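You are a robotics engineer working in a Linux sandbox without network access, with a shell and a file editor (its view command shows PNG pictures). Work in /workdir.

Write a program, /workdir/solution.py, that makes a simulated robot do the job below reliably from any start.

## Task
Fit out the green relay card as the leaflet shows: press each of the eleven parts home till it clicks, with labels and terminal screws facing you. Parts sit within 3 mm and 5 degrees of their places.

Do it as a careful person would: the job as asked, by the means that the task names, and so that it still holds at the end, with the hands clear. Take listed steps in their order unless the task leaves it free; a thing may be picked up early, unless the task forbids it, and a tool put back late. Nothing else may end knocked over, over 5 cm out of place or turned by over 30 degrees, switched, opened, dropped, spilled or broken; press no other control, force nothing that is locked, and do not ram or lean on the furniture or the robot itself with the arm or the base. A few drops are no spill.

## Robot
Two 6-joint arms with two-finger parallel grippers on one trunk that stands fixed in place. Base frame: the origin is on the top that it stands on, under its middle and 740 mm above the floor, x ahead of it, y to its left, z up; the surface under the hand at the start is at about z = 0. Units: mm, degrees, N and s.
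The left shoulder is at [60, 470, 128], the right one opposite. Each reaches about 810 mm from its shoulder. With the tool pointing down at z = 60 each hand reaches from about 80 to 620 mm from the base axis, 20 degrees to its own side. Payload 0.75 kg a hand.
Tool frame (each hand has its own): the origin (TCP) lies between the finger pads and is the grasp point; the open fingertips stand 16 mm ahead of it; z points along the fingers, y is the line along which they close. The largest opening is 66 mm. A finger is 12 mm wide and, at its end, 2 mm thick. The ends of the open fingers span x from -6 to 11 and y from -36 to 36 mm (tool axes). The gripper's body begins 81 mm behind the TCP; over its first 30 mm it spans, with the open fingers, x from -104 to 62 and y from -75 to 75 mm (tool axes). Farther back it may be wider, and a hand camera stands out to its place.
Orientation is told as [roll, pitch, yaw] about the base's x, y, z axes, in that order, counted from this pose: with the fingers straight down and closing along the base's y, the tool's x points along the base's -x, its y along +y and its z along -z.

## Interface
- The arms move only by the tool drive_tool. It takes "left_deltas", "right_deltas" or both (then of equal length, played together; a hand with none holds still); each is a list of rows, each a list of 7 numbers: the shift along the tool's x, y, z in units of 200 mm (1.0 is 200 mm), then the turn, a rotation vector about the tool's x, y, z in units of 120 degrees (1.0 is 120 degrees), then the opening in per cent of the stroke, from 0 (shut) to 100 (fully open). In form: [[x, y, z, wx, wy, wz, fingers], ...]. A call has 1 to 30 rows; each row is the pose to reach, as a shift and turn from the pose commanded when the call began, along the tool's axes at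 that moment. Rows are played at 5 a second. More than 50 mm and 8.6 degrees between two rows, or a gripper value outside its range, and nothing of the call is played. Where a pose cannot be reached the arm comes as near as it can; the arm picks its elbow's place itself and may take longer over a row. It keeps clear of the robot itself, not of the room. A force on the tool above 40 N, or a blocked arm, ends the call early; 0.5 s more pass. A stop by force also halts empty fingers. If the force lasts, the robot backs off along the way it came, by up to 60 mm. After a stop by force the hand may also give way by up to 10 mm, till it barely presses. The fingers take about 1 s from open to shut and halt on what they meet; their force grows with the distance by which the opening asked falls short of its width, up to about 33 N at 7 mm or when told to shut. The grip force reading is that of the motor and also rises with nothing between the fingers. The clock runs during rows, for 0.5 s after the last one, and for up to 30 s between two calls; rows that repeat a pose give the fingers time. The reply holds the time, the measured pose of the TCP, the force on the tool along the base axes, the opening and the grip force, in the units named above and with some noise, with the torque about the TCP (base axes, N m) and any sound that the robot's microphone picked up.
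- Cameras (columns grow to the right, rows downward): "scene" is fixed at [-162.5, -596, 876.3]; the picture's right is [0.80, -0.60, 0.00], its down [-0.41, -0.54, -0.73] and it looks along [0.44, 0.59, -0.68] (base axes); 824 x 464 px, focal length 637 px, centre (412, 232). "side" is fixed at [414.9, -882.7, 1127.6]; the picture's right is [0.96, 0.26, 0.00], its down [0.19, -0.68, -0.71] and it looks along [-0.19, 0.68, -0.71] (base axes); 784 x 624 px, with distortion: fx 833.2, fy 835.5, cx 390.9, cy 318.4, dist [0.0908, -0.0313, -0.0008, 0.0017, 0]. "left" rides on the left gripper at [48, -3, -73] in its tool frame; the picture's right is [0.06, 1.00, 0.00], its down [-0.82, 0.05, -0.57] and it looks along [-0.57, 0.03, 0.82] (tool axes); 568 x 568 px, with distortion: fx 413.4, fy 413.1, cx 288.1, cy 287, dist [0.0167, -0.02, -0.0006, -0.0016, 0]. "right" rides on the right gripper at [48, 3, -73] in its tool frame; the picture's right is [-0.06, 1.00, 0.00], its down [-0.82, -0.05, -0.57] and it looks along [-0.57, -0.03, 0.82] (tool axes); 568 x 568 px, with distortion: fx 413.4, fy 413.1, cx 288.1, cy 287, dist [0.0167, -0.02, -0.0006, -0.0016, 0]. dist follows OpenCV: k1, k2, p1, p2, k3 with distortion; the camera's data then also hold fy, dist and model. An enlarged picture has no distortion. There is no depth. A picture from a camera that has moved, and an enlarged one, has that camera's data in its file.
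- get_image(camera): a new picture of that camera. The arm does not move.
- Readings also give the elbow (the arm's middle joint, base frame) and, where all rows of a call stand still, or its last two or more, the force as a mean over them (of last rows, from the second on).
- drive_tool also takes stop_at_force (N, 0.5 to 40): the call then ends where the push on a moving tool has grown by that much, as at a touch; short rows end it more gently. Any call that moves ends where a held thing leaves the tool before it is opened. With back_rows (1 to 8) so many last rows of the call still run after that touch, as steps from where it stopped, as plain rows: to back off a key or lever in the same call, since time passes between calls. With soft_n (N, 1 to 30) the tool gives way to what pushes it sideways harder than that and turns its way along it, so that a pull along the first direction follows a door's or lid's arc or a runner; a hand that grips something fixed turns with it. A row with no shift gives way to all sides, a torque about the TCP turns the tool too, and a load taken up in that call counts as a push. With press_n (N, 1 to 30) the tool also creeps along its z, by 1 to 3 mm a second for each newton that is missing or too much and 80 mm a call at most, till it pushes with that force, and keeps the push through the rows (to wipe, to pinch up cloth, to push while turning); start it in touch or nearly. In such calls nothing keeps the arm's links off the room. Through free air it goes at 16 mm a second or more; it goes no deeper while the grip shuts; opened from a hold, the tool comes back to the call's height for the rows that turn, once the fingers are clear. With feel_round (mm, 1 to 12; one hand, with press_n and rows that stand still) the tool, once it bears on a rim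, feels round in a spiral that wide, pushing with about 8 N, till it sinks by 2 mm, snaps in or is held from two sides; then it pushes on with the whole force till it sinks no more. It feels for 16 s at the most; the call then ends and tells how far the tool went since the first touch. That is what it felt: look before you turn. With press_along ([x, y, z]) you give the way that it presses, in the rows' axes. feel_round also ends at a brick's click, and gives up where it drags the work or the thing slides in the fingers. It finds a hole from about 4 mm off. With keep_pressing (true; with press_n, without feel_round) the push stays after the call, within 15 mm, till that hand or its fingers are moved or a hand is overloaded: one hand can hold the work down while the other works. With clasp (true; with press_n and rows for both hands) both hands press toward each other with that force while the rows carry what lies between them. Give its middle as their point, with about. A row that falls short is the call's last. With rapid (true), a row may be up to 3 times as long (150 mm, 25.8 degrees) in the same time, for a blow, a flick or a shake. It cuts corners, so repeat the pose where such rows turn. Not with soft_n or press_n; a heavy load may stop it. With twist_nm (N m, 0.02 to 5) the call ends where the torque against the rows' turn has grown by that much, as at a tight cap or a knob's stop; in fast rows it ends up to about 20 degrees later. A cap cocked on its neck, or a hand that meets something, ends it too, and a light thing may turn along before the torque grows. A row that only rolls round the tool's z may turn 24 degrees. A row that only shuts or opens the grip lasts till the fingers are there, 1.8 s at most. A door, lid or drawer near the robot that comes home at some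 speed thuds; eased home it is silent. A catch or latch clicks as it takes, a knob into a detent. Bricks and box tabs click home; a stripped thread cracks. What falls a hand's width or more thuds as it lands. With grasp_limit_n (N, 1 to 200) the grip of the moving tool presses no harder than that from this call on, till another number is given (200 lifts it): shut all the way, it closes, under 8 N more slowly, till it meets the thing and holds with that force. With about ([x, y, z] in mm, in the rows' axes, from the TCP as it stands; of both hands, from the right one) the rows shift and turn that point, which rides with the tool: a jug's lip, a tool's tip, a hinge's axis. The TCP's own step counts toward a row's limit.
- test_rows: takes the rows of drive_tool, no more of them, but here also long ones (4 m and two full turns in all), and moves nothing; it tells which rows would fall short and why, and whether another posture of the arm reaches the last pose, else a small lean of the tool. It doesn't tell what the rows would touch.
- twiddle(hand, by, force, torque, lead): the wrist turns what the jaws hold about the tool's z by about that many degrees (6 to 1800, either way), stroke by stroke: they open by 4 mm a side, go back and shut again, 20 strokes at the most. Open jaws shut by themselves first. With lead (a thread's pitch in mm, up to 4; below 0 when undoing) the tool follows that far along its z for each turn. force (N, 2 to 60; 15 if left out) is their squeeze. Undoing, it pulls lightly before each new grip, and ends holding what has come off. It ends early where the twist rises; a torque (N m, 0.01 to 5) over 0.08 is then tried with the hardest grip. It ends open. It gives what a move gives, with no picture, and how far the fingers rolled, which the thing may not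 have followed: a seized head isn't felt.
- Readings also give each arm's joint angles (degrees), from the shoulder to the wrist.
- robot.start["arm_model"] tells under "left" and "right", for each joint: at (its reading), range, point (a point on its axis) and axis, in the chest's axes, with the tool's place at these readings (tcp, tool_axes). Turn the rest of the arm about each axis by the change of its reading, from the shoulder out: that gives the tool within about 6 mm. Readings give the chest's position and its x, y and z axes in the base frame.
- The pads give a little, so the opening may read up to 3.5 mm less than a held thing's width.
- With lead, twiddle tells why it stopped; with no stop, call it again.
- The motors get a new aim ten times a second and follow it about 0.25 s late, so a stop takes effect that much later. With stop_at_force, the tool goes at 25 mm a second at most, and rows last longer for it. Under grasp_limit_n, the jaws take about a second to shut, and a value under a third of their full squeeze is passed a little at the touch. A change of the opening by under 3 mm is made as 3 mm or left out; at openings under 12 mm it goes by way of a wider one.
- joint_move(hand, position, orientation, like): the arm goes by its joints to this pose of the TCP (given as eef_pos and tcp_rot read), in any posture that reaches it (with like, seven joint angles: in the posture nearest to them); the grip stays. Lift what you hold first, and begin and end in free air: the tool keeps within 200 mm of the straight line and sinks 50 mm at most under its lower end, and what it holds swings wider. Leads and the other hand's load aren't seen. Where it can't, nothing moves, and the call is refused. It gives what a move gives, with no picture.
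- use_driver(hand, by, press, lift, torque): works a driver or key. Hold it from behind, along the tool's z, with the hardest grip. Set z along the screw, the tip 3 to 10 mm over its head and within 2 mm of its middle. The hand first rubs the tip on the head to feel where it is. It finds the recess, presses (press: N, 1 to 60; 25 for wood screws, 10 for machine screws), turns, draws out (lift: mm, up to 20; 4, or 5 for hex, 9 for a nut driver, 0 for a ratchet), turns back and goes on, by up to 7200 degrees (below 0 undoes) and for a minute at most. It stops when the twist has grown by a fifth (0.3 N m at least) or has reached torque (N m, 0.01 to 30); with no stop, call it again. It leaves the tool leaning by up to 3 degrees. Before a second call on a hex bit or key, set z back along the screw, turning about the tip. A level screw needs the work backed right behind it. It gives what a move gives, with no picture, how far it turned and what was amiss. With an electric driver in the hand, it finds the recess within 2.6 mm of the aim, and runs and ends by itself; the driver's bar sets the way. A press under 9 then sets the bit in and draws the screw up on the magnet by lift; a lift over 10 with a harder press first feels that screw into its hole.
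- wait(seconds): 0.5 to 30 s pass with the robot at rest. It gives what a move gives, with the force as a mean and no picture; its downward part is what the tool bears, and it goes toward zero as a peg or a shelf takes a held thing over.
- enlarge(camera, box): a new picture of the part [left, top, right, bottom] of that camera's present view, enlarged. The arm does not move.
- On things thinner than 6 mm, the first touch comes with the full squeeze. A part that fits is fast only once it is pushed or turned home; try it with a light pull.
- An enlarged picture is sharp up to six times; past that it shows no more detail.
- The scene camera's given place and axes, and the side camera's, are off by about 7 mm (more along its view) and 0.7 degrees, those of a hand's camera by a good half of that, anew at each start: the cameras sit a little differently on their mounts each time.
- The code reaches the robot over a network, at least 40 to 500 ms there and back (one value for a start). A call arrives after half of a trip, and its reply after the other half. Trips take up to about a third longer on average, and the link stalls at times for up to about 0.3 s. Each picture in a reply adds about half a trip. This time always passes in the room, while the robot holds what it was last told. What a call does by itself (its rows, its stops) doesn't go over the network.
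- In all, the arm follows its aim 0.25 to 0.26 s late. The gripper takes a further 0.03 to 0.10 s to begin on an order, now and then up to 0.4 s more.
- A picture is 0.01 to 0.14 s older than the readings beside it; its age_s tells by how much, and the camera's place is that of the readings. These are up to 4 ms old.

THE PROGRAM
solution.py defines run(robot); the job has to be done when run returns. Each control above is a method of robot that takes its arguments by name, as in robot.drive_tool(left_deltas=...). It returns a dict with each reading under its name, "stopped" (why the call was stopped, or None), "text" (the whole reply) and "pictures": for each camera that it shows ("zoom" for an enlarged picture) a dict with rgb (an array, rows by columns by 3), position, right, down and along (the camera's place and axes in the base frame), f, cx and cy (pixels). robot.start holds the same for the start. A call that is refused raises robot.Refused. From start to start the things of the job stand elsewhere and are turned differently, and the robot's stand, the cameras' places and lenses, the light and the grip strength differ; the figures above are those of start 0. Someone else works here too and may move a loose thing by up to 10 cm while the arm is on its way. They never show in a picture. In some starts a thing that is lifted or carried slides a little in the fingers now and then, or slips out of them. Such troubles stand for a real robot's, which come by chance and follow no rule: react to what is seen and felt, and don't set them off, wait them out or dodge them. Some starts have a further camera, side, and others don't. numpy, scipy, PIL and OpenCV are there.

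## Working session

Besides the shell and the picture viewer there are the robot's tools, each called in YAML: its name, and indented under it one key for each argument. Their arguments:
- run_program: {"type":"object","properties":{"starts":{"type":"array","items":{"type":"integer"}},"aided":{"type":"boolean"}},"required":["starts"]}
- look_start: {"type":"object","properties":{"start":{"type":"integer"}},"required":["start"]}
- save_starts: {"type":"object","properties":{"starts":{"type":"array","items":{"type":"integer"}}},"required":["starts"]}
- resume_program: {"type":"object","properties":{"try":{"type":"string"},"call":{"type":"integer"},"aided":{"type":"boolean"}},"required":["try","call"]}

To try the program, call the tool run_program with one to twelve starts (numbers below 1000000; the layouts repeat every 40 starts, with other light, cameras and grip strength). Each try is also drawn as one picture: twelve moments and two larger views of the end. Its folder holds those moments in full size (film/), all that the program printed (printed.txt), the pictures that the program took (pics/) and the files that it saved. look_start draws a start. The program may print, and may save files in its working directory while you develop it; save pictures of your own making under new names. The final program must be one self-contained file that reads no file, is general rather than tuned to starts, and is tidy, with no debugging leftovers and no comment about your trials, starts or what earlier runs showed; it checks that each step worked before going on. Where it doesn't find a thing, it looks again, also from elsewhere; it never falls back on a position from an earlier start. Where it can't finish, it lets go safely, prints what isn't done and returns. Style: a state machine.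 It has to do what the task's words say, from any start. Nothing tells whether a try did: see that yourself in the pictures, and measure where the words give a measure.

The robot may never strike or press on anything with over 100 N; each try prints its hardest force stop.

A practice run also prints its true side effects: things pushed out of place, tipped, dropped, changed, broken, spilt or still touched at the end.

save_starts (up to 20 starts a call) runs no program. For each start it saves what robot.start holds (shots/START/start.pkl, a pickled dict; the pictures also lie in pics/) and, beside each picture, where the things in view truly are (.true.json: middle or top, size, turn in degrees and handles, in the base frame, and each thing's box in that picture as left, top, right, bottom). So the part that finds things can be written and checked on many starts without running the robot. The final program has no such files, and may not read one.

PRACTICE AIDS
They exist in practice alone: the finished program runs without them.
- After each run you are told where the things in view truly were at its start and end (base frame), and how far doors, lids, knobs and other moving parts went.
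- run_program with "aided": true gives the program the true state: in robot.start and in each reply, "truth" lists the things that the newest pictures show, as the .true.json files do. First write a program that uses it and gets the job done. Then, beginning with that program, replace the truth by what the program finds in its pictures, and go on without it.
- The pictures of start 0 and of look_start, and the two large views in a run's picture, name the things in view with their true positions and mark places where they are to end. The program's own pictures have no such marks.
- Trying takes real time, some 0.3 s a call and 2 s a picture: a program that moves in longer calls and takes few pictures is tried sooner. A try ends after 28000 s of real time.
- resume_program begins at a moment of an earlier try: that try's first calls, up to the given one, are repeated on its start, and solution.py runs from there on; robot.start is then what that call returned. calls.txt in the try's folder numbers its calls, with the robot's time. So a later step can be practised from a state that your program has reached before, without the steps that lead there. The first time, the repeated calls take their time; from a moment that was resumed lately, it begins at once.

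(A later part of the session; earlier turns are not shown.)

```bash
cd /workdir && cat src/s25_hand.py src/s30_vision.py src/s40_kin.py
```

```text
from s20_models import *


# ---------------------------------------------------------------- the gripper

TIP = np.array([3.5, 0, 16.5])
FULL_GAP = 66.0
FINGER_SECTIONS = np.array([  # z, the two ends along x, the inner and the outer face
    (TIP[2], -1.5, 8.5, 0, 1.7), (-36, -20.2, 19, 5.1, 25), (-45, -23.5, 28, 5.9, 27),
    (-58, -28, 28, 7.1, 27), (-81, -21, 21, 7.1, 27)])
HAND_BOXES = (  # the ends along x, the half width and the ends along z
    (-18, 18, 75, -110, -81), (-63, 35, 21, -145, -100), (-115, -63, 22, -145, -94),
    (42, 64, 12, -96, -73), (-35, 35, 28, -235, -145))


def finger_rings(gap, side, sections=FINGER_SECTIONS):
    return np.array([[(x, side * (gap / 2 + y), z) for x, y in ((a, inner), (b, inner), (b, outer), (a, outer))]
                     for z, a, b, inner, outer in sections])


def finger_shape(gap):
    return Shape([Solid(finger_rings(gap, side)[k:k + 2], 'black', drawn=k == 0)
                  for side in (-1, 1) for k in range(3)])


def grid_points(low, high, spacing):
    """Points on the faces of a box."""
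    points = np.array(list(itertools.product(*(np.linspace(a, b, 2 + int((b - a) / spacing))
                                               for a, b in zip(low, high)))))
    return points[((points == low) | (points == high)).any(1)]


def balls(points, radius):
    return np.c_[points, np.broadcast_to(radius, len(points))]


BODY_BALLS = balls(np.vstack([grid_points((a, -half, low), (b, half, high), 27)
                              for a, b, half, low, high in HAND_BOXES]), 5)
BODY_CORNERS = BODY_BALLS[ConvexHull(BODY_BALLS[:, :3]).vertices, :3]


def finger_balls(gap):
    """Points on the fingers, each with the room that it needs."""
    depths = np.array([0, 2, 4.5, 7.5, 11, 15, 20, 26, 33, 42, 52, 62, 75])
    sections = np.array([np.interp(depths, TIP[2] - FINGER_SECTIONS[:, 0], column) for column in FINGER_SECTIONS.T]).T
    rings = np.vstack([finger_rings(gap, side, sections) for side in (-1, 1)])
    points = np.concatenate([rings, (rings[:, ::2] + rings[:, 1::2]) / 2], 1).reshape(-1, 3)
    return balls(points, 0.03 * (TIP[2] - points[:, 2]))


def hand_balls(gap):
    return np.vstack([finger_balls(gap), BODY_BALLS])
from s10_shape import *


# ---------------------------------------------------------------- pictures and edge fitting

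DARK_FLOOR = 14.0
LOG_PALETTE = np.log(np.array(list(PALETTE.values()) + [(90, 90, 90)], np.float32) + DARK_FLOOR)
BRIGHTNESS = LOG_PALETTE.mean(1)
HUE = LOG_PALETTE - BRIGHTNESS[:, None]


def likeness(pixels, colour, light=1.0):
    """How well log-colour pixels (0 to 1) suit a palette colour on a face lit that well."""
    bright = pixels.mean(-1)
    hue, wanted = pixels - bright[..., None], HUE[colour]
    depth = dot(wanted, wanted)
    share = np.clip(dot(hue, wanted) / (depth + 1e-6), 0.5, 1.4)
    miss = dot(hue, hue) - 2 * share * dot(hue, wanted) + share ** 2 * depth
    excess = bright - BRIGHTNESS[colour]
    black = colour == COLOUR['black']
    lowest = np.where(black, -9, -1.25 + 0.6 * np.clip(light, 0, 1))
    beyond = np.maximum(np.maximum(excess - 0.45, lowest - excess), 0)
    spread = 0.075 + 0.1 * black + 0.12 * np.sqrt(depth) + 0.2 * np.maximum(4.1 - bright, 0)
    return np.exp(-miss / (2 * spread ** 2) - (beyond / 0.25) ** 2 / 2)


class Picture:
    """An undistorted picture in log colours, at several sizes."""

    def __init__(self, data, balance=(1, 1, 1)):
        self.f, self.centre = data['f'], np.array([data['cx'], data['cy']]) - 0.5
        rgb = data['rgb']
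        if 'dist' in data:
            lens = np.array([[self.f, 0, self.centre[0]], [0, data['fy'], self.centre[1]], [0, 0, 1]])
            square = lens.copy()
            square[1, 1] = self.f
            maps = cv2.initUndistortRectifyMap(lens, np.array(data['dist']), None, square, rgb.shape[1::-1], cv2.CV_32F)
            rgb = cv2.remap(rgb, *maps, cv2.INTER_CUBIC, borderMode=cv2.BORDER_REPLICATE)
        self.rgb, self.size = rgb, np.array(rgb.shape[1::-1])
        self.set_balance(balance)

    def set_balance(self, balance):
        self.balance, self._blurred = np.array(balance, np.float32), {}

    def blurred(self, step):
        """The picture smoothed for sampling every step pixels."""
        level = max(0, round(2 * np.log2(step)))
        if level not in self._blurred:
            self._blurred[level] = cv2.GaussianBlur(self.rgb * self.balance, (0, 0), 0.3 + 0.4 * 2 ** (level / 2))
        return self._blurred[level]

    def pixels(self, points):
        return self.centre + self.f * points[..., :2] / np.maximum(points[..., 2:], 1e-3)

    def holds(self, points, margin=4):
        at = self.pixels(points)
        return ((at > margin) & (at < self.size - 1 - margin)).all(-1)

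    def sample(self, at, step):
        flat = at.reshape(-1, at.shape[-2], 2).astype(np.float32)
        values = cv2.remap(self.blurred(step), flat, None, cv2.INTER_LINEAR, borderMode=cv2.BORDER_REPLICATE)
        return values.reshape(*at.shape[:-1], 3)


@dataclass
class View:
    """Pictures from one camera pose, with the things (shape, pose, margin) that hide others."""
    camera: np.ndarray
    pictures: list
    blockers: list = field(default_factory=list)

    def unhidden(self, points):
        """Which base-frame points have no blocker in front of them."""
        free = np.ones(len(points), bool)
        for shape, frame, margin in self.blockers:
            back = inv(frame)
            eye = apply(back, self.camera[:3, 3])
            sight = apply(back, points) - eye
            free &= shape.cast(eye, unit(sight), margin, False)[0] > norm(sight)
        return free

    def outline(self, shape, frame, spacing):
        outline = shape.outline(apply(inv(frame), self.camera[:3, 3]), frame[2, :3], spacing)
        seen = apply(inv(self.camera) @ frame, outline.points)
        outline = outline.only(np.any([picture.holds(seen) for picture in self.pictures], 0))
        return outline.only(self.unhidden(apply(frame, outline.points)))

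    def colours(self, points, step=2):
        """The log colours in which base-frame points show, and which of them do show."""
        picture, seen = self.pictures[0], apply(inv(self.camera), points)
        shown = picture.holds(seen)
        shown[shown] = self.unhidden(points[shown])
        return np.log(picture.sample(picture.pixels(seen), step) + DARK_FLOOR), shown

    def colour_match(self, shape, frame, colour=None):
        """How well (0 to 1) a shape has the colours that the picture shows, with none of colour left over."""
        eye = apply(inv(frame), self.camera[:3, 3])
        across = np.linalg.svd([shape.middle - eye])[2][1:]
        steps = np.linspace(-1.2, 1.2, 36) * shape.radius
        grid = shape.middle + np.stack(np.meshgrid(steps, steps), -1).reshape(-1, 2) @ across
        rays = unit(grid - eye)
        distance, hit, normal = shape.cast(eye, rays)
        grid[hit >= 0] = eye + rays[hit >= 0] * distance[hit >= 0, None]
        pixels, shown = self.colours(apply(frame, grid), 1)
        inside = shown & (hit >= 0)
        suits = likeness(pixels, shape.colours[hit], normal @ frame[2, :3] / 2)
        left_over = 0
        if colour:
            beside = cv2.dilate((hit >= 0).reshape(36, 36).astype(np.uint8), np.ones((3, 3))).ravel() == 0
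            left_over = (likeness(pixels, COLOUR[colour], 0.3)[beside] > 0.7).sum()
        return suits @ inside / (inside.sum() + min(left_over, inside.sum()) + 1)


def edge_scores(profiles, outline, half_widths):
    """For colour profiles across edge points: the edge strength and its merit at each step."""
    logs = np.log(profiles + DARK_FLOOR)
    change = (profiles[:, 3:-1] - profiles[:, 1:-3]) / (0.5 * (profiles[:, 4:] + profiles[:, :-4]) + DARK_FLOOR)
    strength, lighter = np.sqrt(dot(change, change) / 3), change.mean(-1)
    sharpness = norm(profiles[:, 3:-1] - profiles[:, 1:-3])
    inside, outside = outline.inside[:, None], outline.outside[:, None]
    glossy = (COLOUR['board'], COLOUR['steel'], UNKNOWN)
    suits_in = likeness(logs[:, :-4], inside, outline.light_inside[:, None])
    suits_in = np.where(np.isin(inside, glossy), 0.5 + 0.5 * suits_in, suits_in)
    darker = np.clip((logs[:, 4:] - logs[:, :-4]).max(-1) / 0.6, 0, 0.9)
    suits_in = np.maximum(suits_in, darker * (inside == COLOUR['black']) * ~np.isin(outside, glossy))
    suits_out = np.where(np.isin(outside, glossy),
                         1 - 0.5 * likeness(logs[:, 4:], inside, 0.0),
                         likeness(logs[:, 4:], outside, outline.light_outside[:, None]))
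    merit = strength / (strength + 0.08) * (0.1 + 0.9 * suits_in) * (0.2 + 0.8 * suits_out)
    shade = np.where(outline.inside == outline.outside, outline.light_outside - outline.light_inside, 0)
    shade = shade + 2.0 * (outline.inside == COLOUR['black']) - 2.0 * (outline.outside == COLOUR['black'])
    merit *= np.where(lighter * np.where(np.abs(shade) > 0.6, shade, 0)[:, None] < 0, 0.4, 1)

    lines = np.flatnonzero(outline.width > 0)
    if len(lines):
        steps = np.arange(strength.shape[1], dtype=np.float32)
        rows = np.repeat(np.arange(len(lines), dtype=np.float32)[:, None], len(steps), 1)
        half = np.maximum(half_widths[lines, None], 1.1).astype(np.float32)
        slope = np.dstack([lighter[lines], (profiles[lines, 3:-1] - profiles[lines, 1:-3]).mean(-1)]).astype(np.float32)
        rise = np.maximum(cv2.remap(slope, steps - half, rows, cv2.INTER_LINEAR), 0)
        fall = np.maximum(-cv2.remap(slope, steps + half, rows, cv2.INTER_LINEAR), 0)
        sharpness[lines] = (np.sqrt(rise[..., 1]) + np.sqrt(fall[..., 1])) ** 2
        flanks = rise[..., 0] / (rise[..., 0] + 0.06) + fall[..., 0] / (fall[..., 0] + 0.06)
        merit[lines] = 0.55 * flanks * (0.5 + 0.5 * likeness(logs[lines, 2:-2], COLOUR['white'], 0.0))
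    return sharpness, merit


def find_edges(view, frame, outline, reach):
    """Seeks each edge point within reach mm.

    Gives the planes (normals, through the camera) that the edges were seen in, their merit
    and how many mm one search step was.
    """
    to_camera = inv(view.camera) @ frame
    points = apply(to_camera, outline.points)
    planes, merits, grains = np.zeros_like(points), np.zeros(len(points)), np.ones(len(points))
    left = np.ones(len(points), bool)
    for picture in sorted(view.pictures, key=lambda p: -p.f):
        chosen = np.flatnonzero(left & picture.holds(points))
        if not len(chosen):
            continue
        left[chosen] = False
        part, seen = outline.only(chosen), points[chosen]
        at, scale = picture.pixels(seen), picture.f / seen[:, 2]
        along = unit(picture.pixels(seen + 0.1 * part.along @ to_camera[:3, :3].T) - at)
        across = along[:, ::-1] * (1, -1)
        across *= np.sign(dot(across, picture.pixels(seen + 0.1 * part.outward @ to_camera[:3, :3].T) - at))[:, None]
        span = reach * np.median(scale)
        step = max(1.0, span / 9)
        half_widths = part.width * scale / step / 2
        count = int(max(2.0, span / step) + half_widths.max()) + 2
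        offsets = np.arange(-count - 2, count + 3) * step
        grid = (at[:, None, None] + (np.array([-1.5, 0, 1.5]) * step)[:, None, None] * along[:, None, None]
                + offsets[:, None] * across[:, None, None])
        sharpness, merit = edge_scores(picture.sample(grid, step).mean(1), part, half_widths)
        peaks = (sharpness[:, 1:-1] >= sharpness[:, :-2]) & (sharpness[:, 1:-1] > sharpness[:, 2:])
        nearness = np.exp(-0.5 * (offsets[3:-3] / max(span, 2.0)) ** 2)
        best, rows = (merit[:, 1:-1] * peaks * nearness).argmax(1) + 1, np.arange(len(chosen))
        before, top, after = (sharpness[rows, best + k] for k in (-1, 0, 1))
        fine = np.clip(0.5 * (after - before) / np.maximum(2 * top - before - after, 1e-6), -0.5, 0.5)
        found = at + (offsets[best + 2] + fine * step)[:, None] * across
        planes[chosen] = unit(np.c_[across, -dot(across, found - picture.centre) / picture.f])
        merits[chosen], grains[chosen] = merit[rows, best] * peaks[rows, best - 1], step / scale
    return planes @ view.camera[:3, :3].T, merits, grains


@dataclass
class Fit:
    """A shape's pose as found in a view."""
    frame: np.ndarray
    quality: float = 0.0
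    support: float = 0.0
    information: np.ndarray = None


def belief(shifts, turns, axes=None):
    """The weight matrix for a pose that is known within these spreads along these axes."""
    axes = np.kron(np.eye(2), np.eye(3) if axes is None else axes)
    return axes @ np.diag(np.r_[np.broadcast_to(shifts, 3), np.broadcast_to(turns, 3)] ** -2.0) @ axes.T


def fit_shape(views, shape, frame, reaches, spacing, prior, expected=None):
    """Moves a shape's pose till its edges lie on those of the pictures."""
    expected = frame if expected is None else expected
    result = Fit(frame, information=prior)
    for reach in reaches:
        found = []
        for view in views:
            outline = view.outline(shape, frame, max(spacing, 0.7 * reach))
            planes, merits, grains = find_edges(view, frame, outline, reach)
            found.append((outline.points, planes, planes @ view.camera[:3, 3], merits, grains, outline.crease))
        points, planes, levels, merits, grains, crease = (np.concatenate(column) for column in zip(*found))
        if len(points) < 8:
            return Fit(frame, information=prior)
        noise = np.hypot(0.6 * grains, 0.08) * np.where(crease, 2, 1)
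        trust = np.clip((merits - 0.08) / 0.4, 0, 1) ** 2 / noise ** 2 * min(1, max(spacing, 0.7 * reach) / 6)
        for shrink in (1.0, 0.7, 0.5, 0.35, 0.35):
            arms = points @ frame[:3, :3].T
            errors = dot(planes, arms + frame[:3, 3]) - levels
            weights = trust / (1 + (errors / np.maximum(shrink * reach, 0.7 * grains)) ** 2) ** 2
            slopes = np.c_[planes, np.cross(arms, planes)]
            information = (slopes.T * weights) @ slopes + prior
            pull = slopes.T @ (weights * errors) + prior @ difference(frame, expected)
            frame = nudge(frame, -np.linalg.solve(information, pull))
        errors = dot(planes, apply(frame, points)) - levels
        agree = np.clip(merits / 0.45, 0, 1) * np.exp(-0.5 * (errors / np.hypot(0.6 * grains, 0.25)) ** 2)
        worth = np.where(crease, 0.4, 1)
        result = Fit(frame, agree @ worth / worth.sum(), agree @ worth * max(spacing, 0.7 * reach), information)
    return result


class Window:
    """A part of a picture at a given grain (mm a pixel), for sliding outlines over it."""

    DIRECTIONS = 16

    def __init__(self, view, picture, middle, half, grain):
        self.view, self.grain = view, grain
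        sight = middle - view.camera[:3, 3]
        ahead = unit(sight)
        right = unit(np.cross(view.camera[:3, 1], ahead))
        self.camera = pose(np.c_[right, np.cross(ahead, right), ahead], view.camera[:3, 3])
        self.f, self.half = norm(sight) / grain, int(half / grain)
        steps = np.arange(-self.half, self.half + 1)
        points = self.rays(np.stack(np.meshgrid(steps, steps), -1) + self.half) * norm(sight) + self.camera[:3, 3]
        seen = apply(inv(view.camera), points)
        self.rgb = picture.sample(picture.pixels(seen), max(1.0, picture.f / self.f))
        self.logs = np.log(self.rgb + DARK_FLOOR)
        coarse = points[::4, ::4]
        free = view.unhidden(coarse.reshape(-1, 3)).reshape(coarse.shape[:2])
        self.valid = picture.holds(seen, 1) & free.repeat(4, 0).repeat(4, 1)[:len(steps), :len(steps)]
        self._maps = {}

    def rays(self, pixels):
        """Base-frame directions through these pixels."""
        flat = (pixels - self.half) / self.f
        return unit(np.concatenate([flat, np.ones_like(flat[..., :1])], -1)) @ self.camera[:3, :3].T

    def pixels(self, points):
        seen = apply(inv(self.camera), points)
        return self.half + self.f * seen[..., :2] / seen[..., 2:]

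    def map(self, colour, direction):
        """How well each pixel suits a colour (direction -1), its edge, or a bright line (colour -1)."""
        if (colour, direction) not in self._maps:
            if direction < 0:
                values, unseen = likeness(self.logs, colour, 0.3), 0.3
            else:
                values, unseen = self.edge_map(colour, direction), 0.15
            self._maps[colour, direction] = np.where(self.valid, values, unseen).astype(np.float32)
        return self._maps[colour, direction]

    def edge_map(self, colour, direction):
        angle = direction * 2 * np.pi / self.DIRECTIONS
        outward = np.array([np.cos(angle), np.sin(angle)])

        def beside(image, offset):
            return cv2.warpAffine(image, np.c_[np.eye(2), -offset], image.shape[1::-1], borderMode=cv2.BORDER_REPLICATE)

        key = 'slope', direction % (self.DIRECTIONS // 2)
        if key not in self._maps:
            across, along = (norm(beside(self.logs, way) - beside(self.logs, -way))
                             for way in (outward, outward[::-1] * (1, -1)))
            self._maps[key] = np.maximum(across - 1.2 * along, 0) / (across + 0.14)
        if colour < 0:
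            bright = self.logs.mean(-1)
            ridge = np.maximum(bright - np.maximum(beside(bright, 1.7 * outward), beside(bright, -1.7 * outward)), 0)
            values = np.maximum(ridge / (ridge + 0.04), 0.6 * self._maps[key])
        else:
            suits = self.map(colour, -1)
            if colour == COLOUR['black']:
                strongest = self.logs.max(-1)
                suits = np.maximum(0.7 * suits, np.clip((cv2.dilate(strongest, np.ones((5, 5))) - strongest) / 0.5, 0, 0.9))
            values = (self._maps[key] * (0.15 + 0.85 * beside(suits, -1.5 * outward))
                      * (1 - 0.4 * beside(suits, 1.5 * outward)))
        return cv2.GaussianBlur(cv2.dilate(values, np.ones((3, 3))), (0, 0), 0.7)

    def surface(self, shape, frame, count=11):
        """A grid of pixels over the shape, and the colour that each should show."""
        at = self.pixels(apply(frame, shape.corners))
        axes = np.linspace(at.min(0), at.max(0), count + 2)[1:-1]
        grid = np.stack(np.meshgrid(*axes.T), -1).reshape(-1, 2)
        hit = shape.cast(apply(inv(frame), self.camera[:3, 3]), self.rays(grid) @ frame[:3, :3])[1]
        return grid[hit >= 0], shape.colours[hit[hit >= 0]]

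    def slide(self, pixels, colours, directions, weights, span):
        """The weighted mean of the maps under these pixels, for every shift up to span."""
        size = 2 * span + 1
        corners = np.clip(np.round(pixels).astype(int) - span, 0, 2 * self.half + 1 - size)
        total = np.zeros((size, size), np.float32)
        for (u, v), colour, direction, weight in zip(corners.tolist(), colours.tolist(), directions.tolist(),
                                                     weights.tolist()):
            cv2.scaleAdd(self.map(colour, direction)[v:v + size, u:u + size], weight, total, total)
        return total / max(weights.sum(), 1)

    def scores(self, shape, frame, radius):
        """How well the shape suits the picture at every shift up to radius mm."""
        span = int(radius / self.grain)
        outline = shape.outline(apply(inv(frame), self.camera[:3, 3]), frame[2, :3], 3 * self.grain)
        at = self.pixels(apply(frame, outline.points))
        outward = unit(self.pixels(apply(frame, outline.points + 0.1 * outline.outward)) - at)
        directions = np.round(np.arctan2(outward[:, 1], outward[:, 0]) / (2 * np.pi) * self.DIRECTIONS).astype(int)
        edges = self.slide(at, np.where(outline.width > 0, -1, outline.inside), directions % self.DIRECTIONS,
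                           np.where(outline.crease, 0.4, 1.0), span)
        grid, colours = self.surface(shape, frame)
        if not len(grid):
            return edges
        return 0.7 * edges + 0.3 * self.slide(grid, colours, np.full(len(grid), -1), np.ones(len(grid)), span)

    def match(self, shape, frame, radius):
        """The best score within radius mm, and the pose, shifted level, that has it."""
        scores = self.scores(shape, frame, radius)
        _, best, _, place = cv2.minMaxLoc(scores)
        return best, self.shifted(shape, frame, np.array(place) - len(scores) // 2)

    def shifted(self, shape, frame, offset):
        middle, eye = apply(frame, shape.middle), self.camera[:3, 3]
        ray = self.rays(self.pixels(middle) + offset)
        return shift(eye + ray * (middle[2] - eye[2]) / ray[2] - middle) @ frame
from s00_head import *


# ---------------------------------------------------------------- kinematics

FINGERS_DOWN = np.diag([-1.0, 1.0, -1.0])
REAL_JOINTS = [0, 1, 3, 4, 5, 6]
JOINT_AXES = (2, 1, 1, 2, 1, 2)


def spin(axis, angles):
    """Rotation matrices about a coordinate axis, for an array of angles."""
    a, b = (axis + 1) % 3, (axis + 2) % 3
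    result = np.zeros(np.shape(angles) + (3, 3))
    result[..., axis, axis] = 1
    result[..., a, a] = result[..., b, b] = np.cos(angles)
    result[..., b, a] = np.sin(angles)
    result[..., a, b] = -result[..., b, a]
    return result


def tool_axes(yaw, pitch=0.0):
    """The tool pointing down, tipped back by pitch, its camera facing the way yaw."""
    return rot(EZ * yaw) @ rot(EY * pitch) @ FINGERS_DOWN


class Linkage:
    """The geometry of one arm.  Joint angles count alike for both arms."""

    def __init__(self, model, chest):
        points, axes = np.array(model['point']), np.array(model['axis'])
        self.signs = np.array([axes[0, 2], 1, 1, axes[0, 2], 1, axes[0, 2]])
        self.limits = np.sort(np.array(model['range'])[REAL_JOINTS] * self.signs[:, None], 1) * DEG
        self.shoulder = points[1] + chest
        angles = self.angles(model['at'])
        upper = (spin(2, angles[0]) @ spin(1, angles[1])).T @ (points[3] - points[1])
        self.upper, self.upper_lean = norm(upper), np.arctan2(upper[0], upper[2])
        self.forearm, self.hand = norm(points[5] - points[3]), norm(model['tcp'] - points[5])
        self.links = np.array([0 * EZ, upper * (1, 0, 1), self.forearm * EZ, 0 * EZ, 0 * EZ, self.hand * EZ])

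    def angles(self, readings):
        return np.array(readings)[REAL_JOINTS] * self.signs * DEG

    def chain(self, joints):
        """The tool's pose, and a point and the direction of each joint's axis."""
        axes, origin, points, directions = np.eye(3), self.shoulder, [], []
        for axis, angle, link in zip(JOINT_AXES, joints, self.links):
            points.append(origin)
            directions.append(axes[:, axis])
            axes = axes @ spin(axis, angle)
            origin = origin + axes @ link
        return pose(axes, origin), np.array(points), np.array(directions)

    def tool(self, joints):
        return self.chain(joints)[0]

    def jacobian(self, joints, point=None):
        """Motion of a point on the tool (the TCP if none), and the tool's turn, for each joint."""
        tool, points, directions = self.chain(joints)
        return np.c_[np.cross(directions, (tool[:3, 3] if point is None else point) - points), directions].T

    def solve(self, tools):
        """Joint angles for tool poses, with the wrist bent down; NaN where out of reach."""
        wrist = tools[..., :3, 3] - self.hand * tools[..., :3, 2] - self.shoulder
        span = norm(wrist)
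        cosine = (span ** 2 - self.upper ** 2 - self.forearm ** 2) / (2 * self.upper * self.forearm)
        bend = np.arccos(np.where(np.abs(cosine) < 1, cosine, np.nan))
        waist = np.arctan2(wrist[..., 1], wrist[..., 0])
        lift = (np.arctan2(norm(wrist[..., :2]), wrist[..., 2]) - self.upper_lean
                - np.arctan2(self.forearm * np.sin(bend), self.upper + self.forearm * cosine))
        elbow = bend + self.upper_lean
        hand = np.swapaxes(spin(2, waist) @ spin(1, lift + elbow), -1, -2) @ tools[..., :3, :3]
        return np.stack([waist, lift, elbow, np.arctan2(hand[..., 1, 2], hand[..., 0, 2]),
                         np.arccos(np.clip(hand[..., 2, 2], -1, 1)), np.arctan2(hand[..., 2, 1], -hand[..., 2, 0])], -1)
```

```bash
cd /workdir && cat src/s45_room.py src/s50_arm.py src/s55_calib.py src/s60_motion.py
```

```text
from s25_hand import *


# ---------------------------------------------------------------- obstacles

@dataclass
class Block:
    """A box about a frame's origin, grown by rounding across that frame's z."""
    frame: np.ndarray
    half: np.ndarray
    rounding: float = 0.0

    def distance(self, points):
        beyond = np.abs(apply(inv(self.frame), points)) - self.half
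        across = norm(np.maximum(beyond[:, :2], 0)) + np.minimum(beyond[:, :2].max(1), 0) - self.rounding
        return (np.hypot(np.maximum(across, 0), np.maximum(beyond[:, 2], 0))
                + np.minimum(np.maximum(across, beyond[:, 2]), 0))


def blocks_of(shape, frame):
    """A block round each solid of a shape, but for the slight ones."""
    bounds = [(solid.rings.min((0, 1)), solid.rings.max((0, 1))) for solid in shape.solids]
    return [Block(frame @ shift((low + high) / 2), (high - low) / 2) for low, high in bounds
            if (high - low).min() > 0.5 and (high - low).max() > 4.5]


def rod(start, end, radius):
    start, end = np.array(start, float), np.array(end, float)
    along = unit(end - start)
    across = unit(np.cross(along, (0.36, 0.8, 0.48)))
    return Block(pose(np.c_[across, np.cross(along, across), along], (start + end) / 2),
                 EZ * norm(end - start) / 2, radius)


def clearance(tools, points, blocks, floor=0.0, far=30.0):
    """For each tool pose, how far its points (with their radii) stay off the blocks and the table."""
    tools = np.reshape(tools, (-1, 4, 4))
    placed = (points[:, :3] @ np.swapaxes(tools[:, :3, :3], 1, 2) + tools[:, None, :3, 3]).reshape(-1, 3)
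    radii = np.tile(points[:, 3], len(tools))
    room = np.minimum(placed[:, 2] - floor - radii, far)
    x, y, z = placed.T.copy()
    for block in blocks:
        reach = np.abs(block.frame[:3, :3]) @ (block.half + block.rounding * (EX + EY)) + far + points[:, 3].max()
        middle = block.frame[:3, 3]
        near = np.flatnonzero((z < middle[2] + reach[2]) & (np.abs(x - middle[0]) < reach[0])
                              & (np.abs(y - middle[1]) < reach[1]))
        if len(near):
            room[near] = np.minimum(room[near], block.distance(placed[near]) - radii[near])
    return room.reshape(len(tools), len(points)).min(1)
from s25_hand import *
from s30_vision import *
from s40_kin import *


# ---------------------------------------------------------------- driving an arm

ROW_SHIFT, ROW_TURN, MOST_ROWS = 200.0, 120 * DEG, 30
FINGER_GIVE = 0.036  # by how many mm a newton the fingers stand wider than is read
STIFFNESS = np.array([43, 265, 227, 78, 37, 10.4]) * 1000  # of the joints, in N mm a radian


class Trouble(Exception):
    """A step did not work out."""


def camera_pose(data):
    left, _, right = np.linalg.svd(np.stack([data['right'], data['down'], data['along']], 1))
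    return pose(left @ right, data['position'])


def line(start, goal, stride):
    """Poses along a straight line, at most stride mm apart."""
    step = difference(goal, start)
    count = int(max(norm(step[:3]) / stride, norm(step[3:]) / (7 * DEG))) + 1
    return [nudge(start, step * (k + 1) / count) for k in range(count)]


class Arm:
    """One arm and its camera.  All poses are true ones: the readings' errors are taken out."""

    def __init__(self, robot, side):
        self.robot, self.side = robot, side
        self.linkage = Linkage(robot.start['arm_model'][side], robot.start['chest position'])
        self.offsets, self.local_offsets, self.turning = np.zeros((3, 6))
        self.opening, self.heard, self.balance = FULL_GAP, '', np.ones(3)
        self.read(robot.start)
        self.command = self.reading
        self.goal = self.tool
        self.lens = Picture(robot.start['pictures'][side])
        self.told_mount = inv(self.reading) @ camera_pose(robot.start['pictures'][side])
        self.mount = self.told_mount

    def read(self, reply):
        angles = reply[self.side + '_tcp_rot']
        self.reading = pose(Rotation.from_euler('xyz', angles, degrees=True).as_matrix() @ FINGERS_DOWN,
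                            reply[self.side + '_eef_pos'])
        self.read_joints = self.joints_at(self.reading, self.linkage.angles(reply[self.side + '_joint angles']))
        self.gap, self.squeeze = reply[self.side + '_finger_gap'], reply[self.side + '_finger_force']
        self.force = np.array(reply[self.side + '_contact_force'])

    def joints_at(self, reading, near):
        """The joint readings, with their rounding made good from the pose that was read."""
        weights = np.array([1, 1, 1, 100, 100, 100])
        slopes = self.linkage.jacobian(near) * weights[:, None]
        miss = difference(reading, self.linkage.tool(near)) * weights
        return near + np.linalg.solve(slopes.T @ slopes + 2500 * np.eye(6), slopes.T @ miss)

    @property
    def joints(self):
        return self.read_joints + self.offsets + self.local_offsets

    @property
    def tool(self):
        return self.linkage.tool(self.joints)

    def trailing(self, joints):
        """How far the joints stay off their aims, by their friction and the way they last turned."""
        stretch = (norm((self.linkage.tool(joints) @ (0, 0, -170, 1))[:2] - self.linkage.shoulder[:2]) - 290) / 200
        sag = np.array([0, 0.65 + 0.55 * stretch, 0.42, 0, 0, 0])
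        friction = np.array([0.1, 0.55 + 0.33 * stretch, 0.43, 0.15, 0.2, 0.08])
        return (sag - friction * self.turning) * DEG

    def command_for(self, goal, push=(0, 0, 0), point=TIP):
        """The command that brings the tool from its last goal to this one, and pushes there with a force."""
        joints = self.linkage.solve(goal)
        if not np.isfinite(joints).all():
            raise Trouble('a pose is out of reach')
        self.turning = np.clip(self.turning + (joints - self.linkage.solve(self.goal)) / (0.1 * DEG), -1, 1)
        self.goal = goal
        give = np.array(push) @ self.linkage.jacobian(joints, apply(goal, point))[:3] / STIFFNESS
        return self.linkage.tool(joints + give - self.trailing(joints) - self.offsets - self.local_offsets)

    def play(self, aims, rest=0, **options):
        """Sends these commands, and stays at the last for some rows.  Gives why the arm was stopped, or None."""
        commands = [self.command]
        for aim in aims:
            commands += line(commands[-1], aim, 48)
        commands = commands[1:] + commands[-1:] * rest
        for first in range(0, len(commands), MOST_ROWS):
            batch = commands[first:first + MOST_ROWS]
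            steps = [difference(inv(self.command) @ command, np.eye(4)) for command in batch]
            rows = [np.r_[step[:3] / ROW_SHIFT, step[3:] / ROW_TURN, 100 * self.opening / FULL_GAP].tolist()
                    for step in steps]
            reply = self.robot.drive_tool(**{self.side + '_deltas': rows}, **options)
            self.command = batch[-1]
            self.read(reply)
            self.heard += reply['text'] + '\n'
            if reply['stopped']:
                self.command = self.reading
                return reply['stopped']
        return None

    def drive(self, goals, rest=0):
        """Goes through these poses, from where the hand truly is."""
        self.goal, self.turning = self.tool, np.zeros(6)
        return self.play([self.command_for(goal) for goal in goals], rest)

    def move(self, *goals, stride=6, rest=0):
        """Goes to these poses one after the other, in straight lines."""
        stopped = self.drive([step for a, b in zip((self.tool, *goals), goals) for step in line(a, b, stride)], rest)
        if stopped:
            raise Trouble('the hand was stopped: ' + stopped)

    def push(self, forces, point, rest=1):
        """Pushes on what it touches with these forces in turn, at a point on the tool."""
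        self.goal, self.turning = self.tool, np.zeros(6)
        return self.play([self.command_for(self.goal, force, point) for force in forces], rest)

    def miss(self, point=TIP):
        """How far a point on the tool is short of its goal."""
        return apply(self.goal, point) - apply(self.tool, point)

    def line_up(self, goal, tolerance, point=TIP):
        """Goes to goal, and on again till a point on the tool is near enough over its place."""
        for _ in range(3):
            self.move(goal, rest=1)
            DEV('   line up', self.miss(point), difference(self.goal, self.tool), force=self.force)
            if norm(self.miss(point)[:2]) < tolerance:
                return

    def jump(self, goal):
        """Goes to a pose by the joints, after which the commanded pose is known exactly."""
        command = self.command_for(goal)
        angles = Rotation.from_matrix(command[:3, :3] @ FINGERS_DOWN).as_euler('xyz', degrees=True)
        like = np.insert(self.linkage.solve(command) * self.linkage.signs / DEG, 2, 0)
        self.read(self.robot.joint_move(hand=self.side, position=command[:3, 3].tolist(),
                                        orientation=angles.tolist(), like=like.tolist()))
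        self.command = command

    def grip(self, opening, **options):
        self.opening = float(np.clip(opening, 0, FULL_GAP))
        self.play([], 1, **options)

    def look(self, points=None, border=10):
        """A view through the hand's camera, enlarged to these points if any are given."""
        size = self.lens.size
        low, high = 0 * size, size
        if points is not None:
            at = self.lens.pixels(apply(inv(self.tool @ self.mount), points))
            low, high = np.clip(at.min(0) - border, 0, size), np.clip(at.max(0) + border, 0, size)
        side = max((high - low).max(), size[0] / 6)
        corner = np.clip((low + high - side) / 2, 0, size - side)
        data = self.robot.enlarge(camera=self.side, box=[int(v) for v in (*corner, *(corner + side))])['pictures']['zoom']
        joints = self.joints_at(camera_pose(data) @ inv(self.told_mount), self.read_joints)
        return self.placed(Shot(None, [Picture(data, self.balance)], arm=self, joints=joints,
                                gap=self.gap + FINGER_GIVE * self.squeeze))

    def anchor(self, shot, correction):
        """Takes it that the hand truly was where this correction puts it when it took the shot."""
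        joints = self.linkage.solve(correction @ shot.tool)
        if np.isfinite(joints).all():
            self.local_offsets = (joints - shot.joints - self.offsets + np.pi) % (2 * np.pi) - np.pi
        self.placed(shot)

    def placed(self, shot):
        """Sets where a shot was taken from, by the present calibration."""
        shot.tool = self.linkage.tool(shot.joints + self.offsets + self.local_offsets)
        shot.camera = shot.tool @ self.mount
        shot.blockers[:1] = [(finger_shape(shot.gap), shot.tool, 0.8)]
        return shot


@dataclass
class Shot(View):
    """A view from a hand's camera."""
    arm: Arm = None
    joints: np.ndarray = None
    gap: float = FULL_GAP
    tool: np.ndarray = None
from s50_arm import *


# ---------------------------------------------------------------- calibration

def carry(origin, point, axes):
    """Turns a step about origin, told along axes, into a base-frame step about point."""
    return np.block([[axes, np.cross(axes.T, point - origin).T], [np.zeros((3, 3)), axes]])


class Calibration:
    """Finds the card's pose, the joints' offsets and the cameras' mounts from views of the card."""

    def __init__(self, arms):
        self.arms, self.card, self.sightings, self.mounts = arms, None, [], {}

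    def has_mount(self, arm):
        return arm in self.mounts

    def find_mount(self, arm, shot):
        """Places the camera on the hand by where the open fingers show in its picture."""
        fingers = Shape([solid.moved(inv(arm.told_mount)) for solid in finger_shape(FULL_GAP).solids])
        fit = fit_shape([View(np.eye(4), shot.pictures)], fingers, np.eye(4), [10, 8, 6, 4, 2, 1, 1], 1,
                        belief(5, 0.4 * DEG))
        if fit.quality > 0.75:
            arm.mount = arm.told_mount @ inv(fit.frame)
            at_tips = carry(arm.mount[:3, 3], TIP, np.eye(3))
            self.mounts[arm] = arm.mount, at_tips.T @ belief(0.05, 0.4 * DEG) @ at_tips

    def add(self, shot, fit):
        self.sightings.append((shot.arm, shot.joints, inv(shot.camera) @ fit.frame, np.linalg.inv(fit.information)))
        self.card = fit.frame if self.card is None else self.card
        for _ in range(4):
            self.improve()

    def improve(self):
        size = 6 + 12 * len(self.arms)
        weight, pull = np.zeros((size, size)), np.zeros(size)
        lean = np.cross(EZ, self.card[:3, 2])
        priors = [(np.r_[0, 0, self.card[2, 3], lean], belief((1e3, 1e3, 0.05), (1e-4, 1e-4, 1)))]
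        for arm in self.arms:
            mount, trust = self.mounts.get(arm, (arm.told_mount, belief(5, 0.4 * DEG)))
            priors += [(arm.offsets, np.eye(6) / (np.array([1, 1, 1, 3, 3, 4]) * DEG) ** 2),
                       (difference(arm.mount, mount), trust)]
        for index, (miss, trust) in enumerate(priors):
            block = slice(6 * index, 6 * index + 6)
            weight[block, block], pull[block] = trust, trust @ miss
        self.misses = []
        for arm, joints, seen, spread in self.sightings:
            tool = arm.linkage.tool(joints + arm.offsets)
            camera = tool @ arm.mount
            card = camera @ seen
            by_joints = arm.linkage.jacobian(joints + arm.offsets, card[:3, 3])
            first = 6 + 12 * self.arms.index(arm)
            slopes = np.zeros((6, size))
            slopes[:, :6] = -np.eye(6)
            slopes[:, first:first + 12] = np.c_[by_joints, carry(camera[:3, 3], card[:3, 3], tool[:3, :3])]
            trust = np.linalg.inv(4 * spread + by_joints @ by_joints.T * (0.03 * DEG) ** 2
                                  + np.linalg.inv(belief(0.15, 0.05 * DEG)))
            miss = difference(card, self.card)
            self.misses.append(miss)
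            if sum(other is arm for other, *_ in self.sightings) > 4:
                trust /= 1 + miss @ trust @ miss / 60
            weight += slopes.T @ trust @ slopes
            pull += slopes.T @ trust @ miss
        steps = -np.linalg.solve(weight, pull).reshape(-1, 6)
        self.card = nudge(self.card, steps[0])
        for arm, offsets, mount in zip(self.arms, steps[1::2], steps[2::2]):
            arm.offsets, arm.mount = arm.offsets + offsets, nudge(arm.mount, mount)
from s45_room import *
from s55_calib import *


# ---------------------------------------------------------------- finding a way

JOINT_MARGIN = np.array([8, 5, 24, 70, 8, 10]) * DEG
LEAST_WRIST_BEND = 14 * DEG
WAY_ROOM = 17.0


def slack(arm, joints):
    """How far joint angles stay inside the range that is used; below zero where they do not."""
    low, high = arm.linkage.limits.T + (JOINT_MARGIN, -JOINT_MARGIN)
    low[4], high[2] = LEAST_WRIST_BEND, 168 * DEG
    return np.nan_to_num(np.minimum(joints - low, high - joints).min(-1), nan=-1)


def lifted(arm, tool, points, level):
    """Poses that raise the lowest point to level: straight up while the arm reaches, then by the shoulder."""
    rise = level - (apply(tool, points[:, :3])[:, 2] - points[:, 3]).min()
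    poses = [tool]
    while rise > 0.1:
        step = min(rise, 10 + 10 * len(poses), 35)
        higher = shift(0, 0, step) @ poses[-1]
        if slack(arm, arm.linkage.solve(higher)) < -2 * DEG:
            reach = norm((poses[-1][:3, 3] - arm.linkage.shoulder)[:2])
            higher = arm.linkage.tool(arm.linkage.solve(poses[-1]) - np.eye(6)[1] * step / max(reach, 200))
        poses.append(higher)
        rise -= step
    return poses


def sweep(arm, start, goal):
    """Poses from start to goal with all joints turning evenly, gentle at both ends."""
    first, last = arm.linkage.solve(start), arm.linkage.solve(goal)
    probes = [arm.linkage.tool(first + (last - first) * share) for share in np.linspace(0, 1, 7)]
    steps = np.array([apart(a, b) for a, b in zip(probes, probes[1:])]) / (44, 6.5 * DEG)
    length = np.r_[0, np.cumsum(steps.max(1) + 1e-6)]
    strides = np.r_[0.4, np.ones(int(length[-1] + 0.1)), 0.5, 0.1]
    shares = np.interp(np.cumsum(strides) / strides.sum() * length[-1], length, np.linspace(0, 1, 7))
    return [arm.linkage.tool(first + (last - first) * share) for share in shares]


def home_pose(arm):
    return pose(tool_axes(0), arm.linkage.shoulder * (1, 1, 0) + (230, 0, 230))


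def route(arm, goal, points, blocks):
    """A clear way for the hand (its points) to goal: up, across and down."""
    start = arm.tool
    first, last = arm.linkage.solve(start), arm.linkage.solve(goal)
    drawn_in = arm.linkage.solve(home_pose(arm))
    drawn_in[[0, 5]] = (first + last)[[0, 5]] / 2
    ways = []
    for by_way_of in ([], [arm.linkage.tool(drawn_in)]):
        for level in (WAY_ROOM + 5, 50, 70, 90, 130, 190):
            up, down = lifted(arm, start, points, level), lifted(arm, goal, points, level)[::-1]
            stops = [up[-1], *by_way_of, down[0]]
            across = [step for a, b in zip(stops, stops[1:]) for step in sweep(arm, a, b)]
            dense = [step for a, b in zip([up[-1]] + across, across) for step in line(a, b, 16)]
            room = clearance(dense, points, blocks).min()
            ways.append((room, up[1:] + across + down[1:]))
            if room >= WAY_ROOM:
                return ways[-1][1]
    room, way = max(ways, key=lambda entry: entry[0])
    if room < min(4, clearance(start, points, blocks)[0] - 1):
        raise Trouble('there is no clear way')
    return way


def outlooks(arm, targets, distance, slants, rolls=8):
    """Tool poses in reach whose camera sees a target between the fingers, slanted that far from above."""
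    sight = unit(np.array([-0.5, 0, 0.87]))
    level = rot(EY * np.arcsin(-sight[0]))
    leans = [rot(np.array([np.cos(a), np.sin(a), 0]) * slant * DEG)
             for slant in slants for a in np.arange(8 if slant else 1) * np.pi / 4]
    axes = np.array([lean @ tool_axes(yaw) @ level for lean in leans for yaw in np.arange(rolls) * 2 * np.pi / rolls])
    targets = np.reshape(targets, (-1, 1, 3))
    tools = np.tile(np.eye(4), (len(targets), len(axes), 1, 1))
    tools[..., :3, :3], tools[..., :3, 3] = axes, targets - axes @ (arm.mount[:3, 3] + distance * sight)
    tools = tools.reshape(-1, 4, 4)
    return tools[slack(arm, arm.linkage.solve(tools)) > 0]
```

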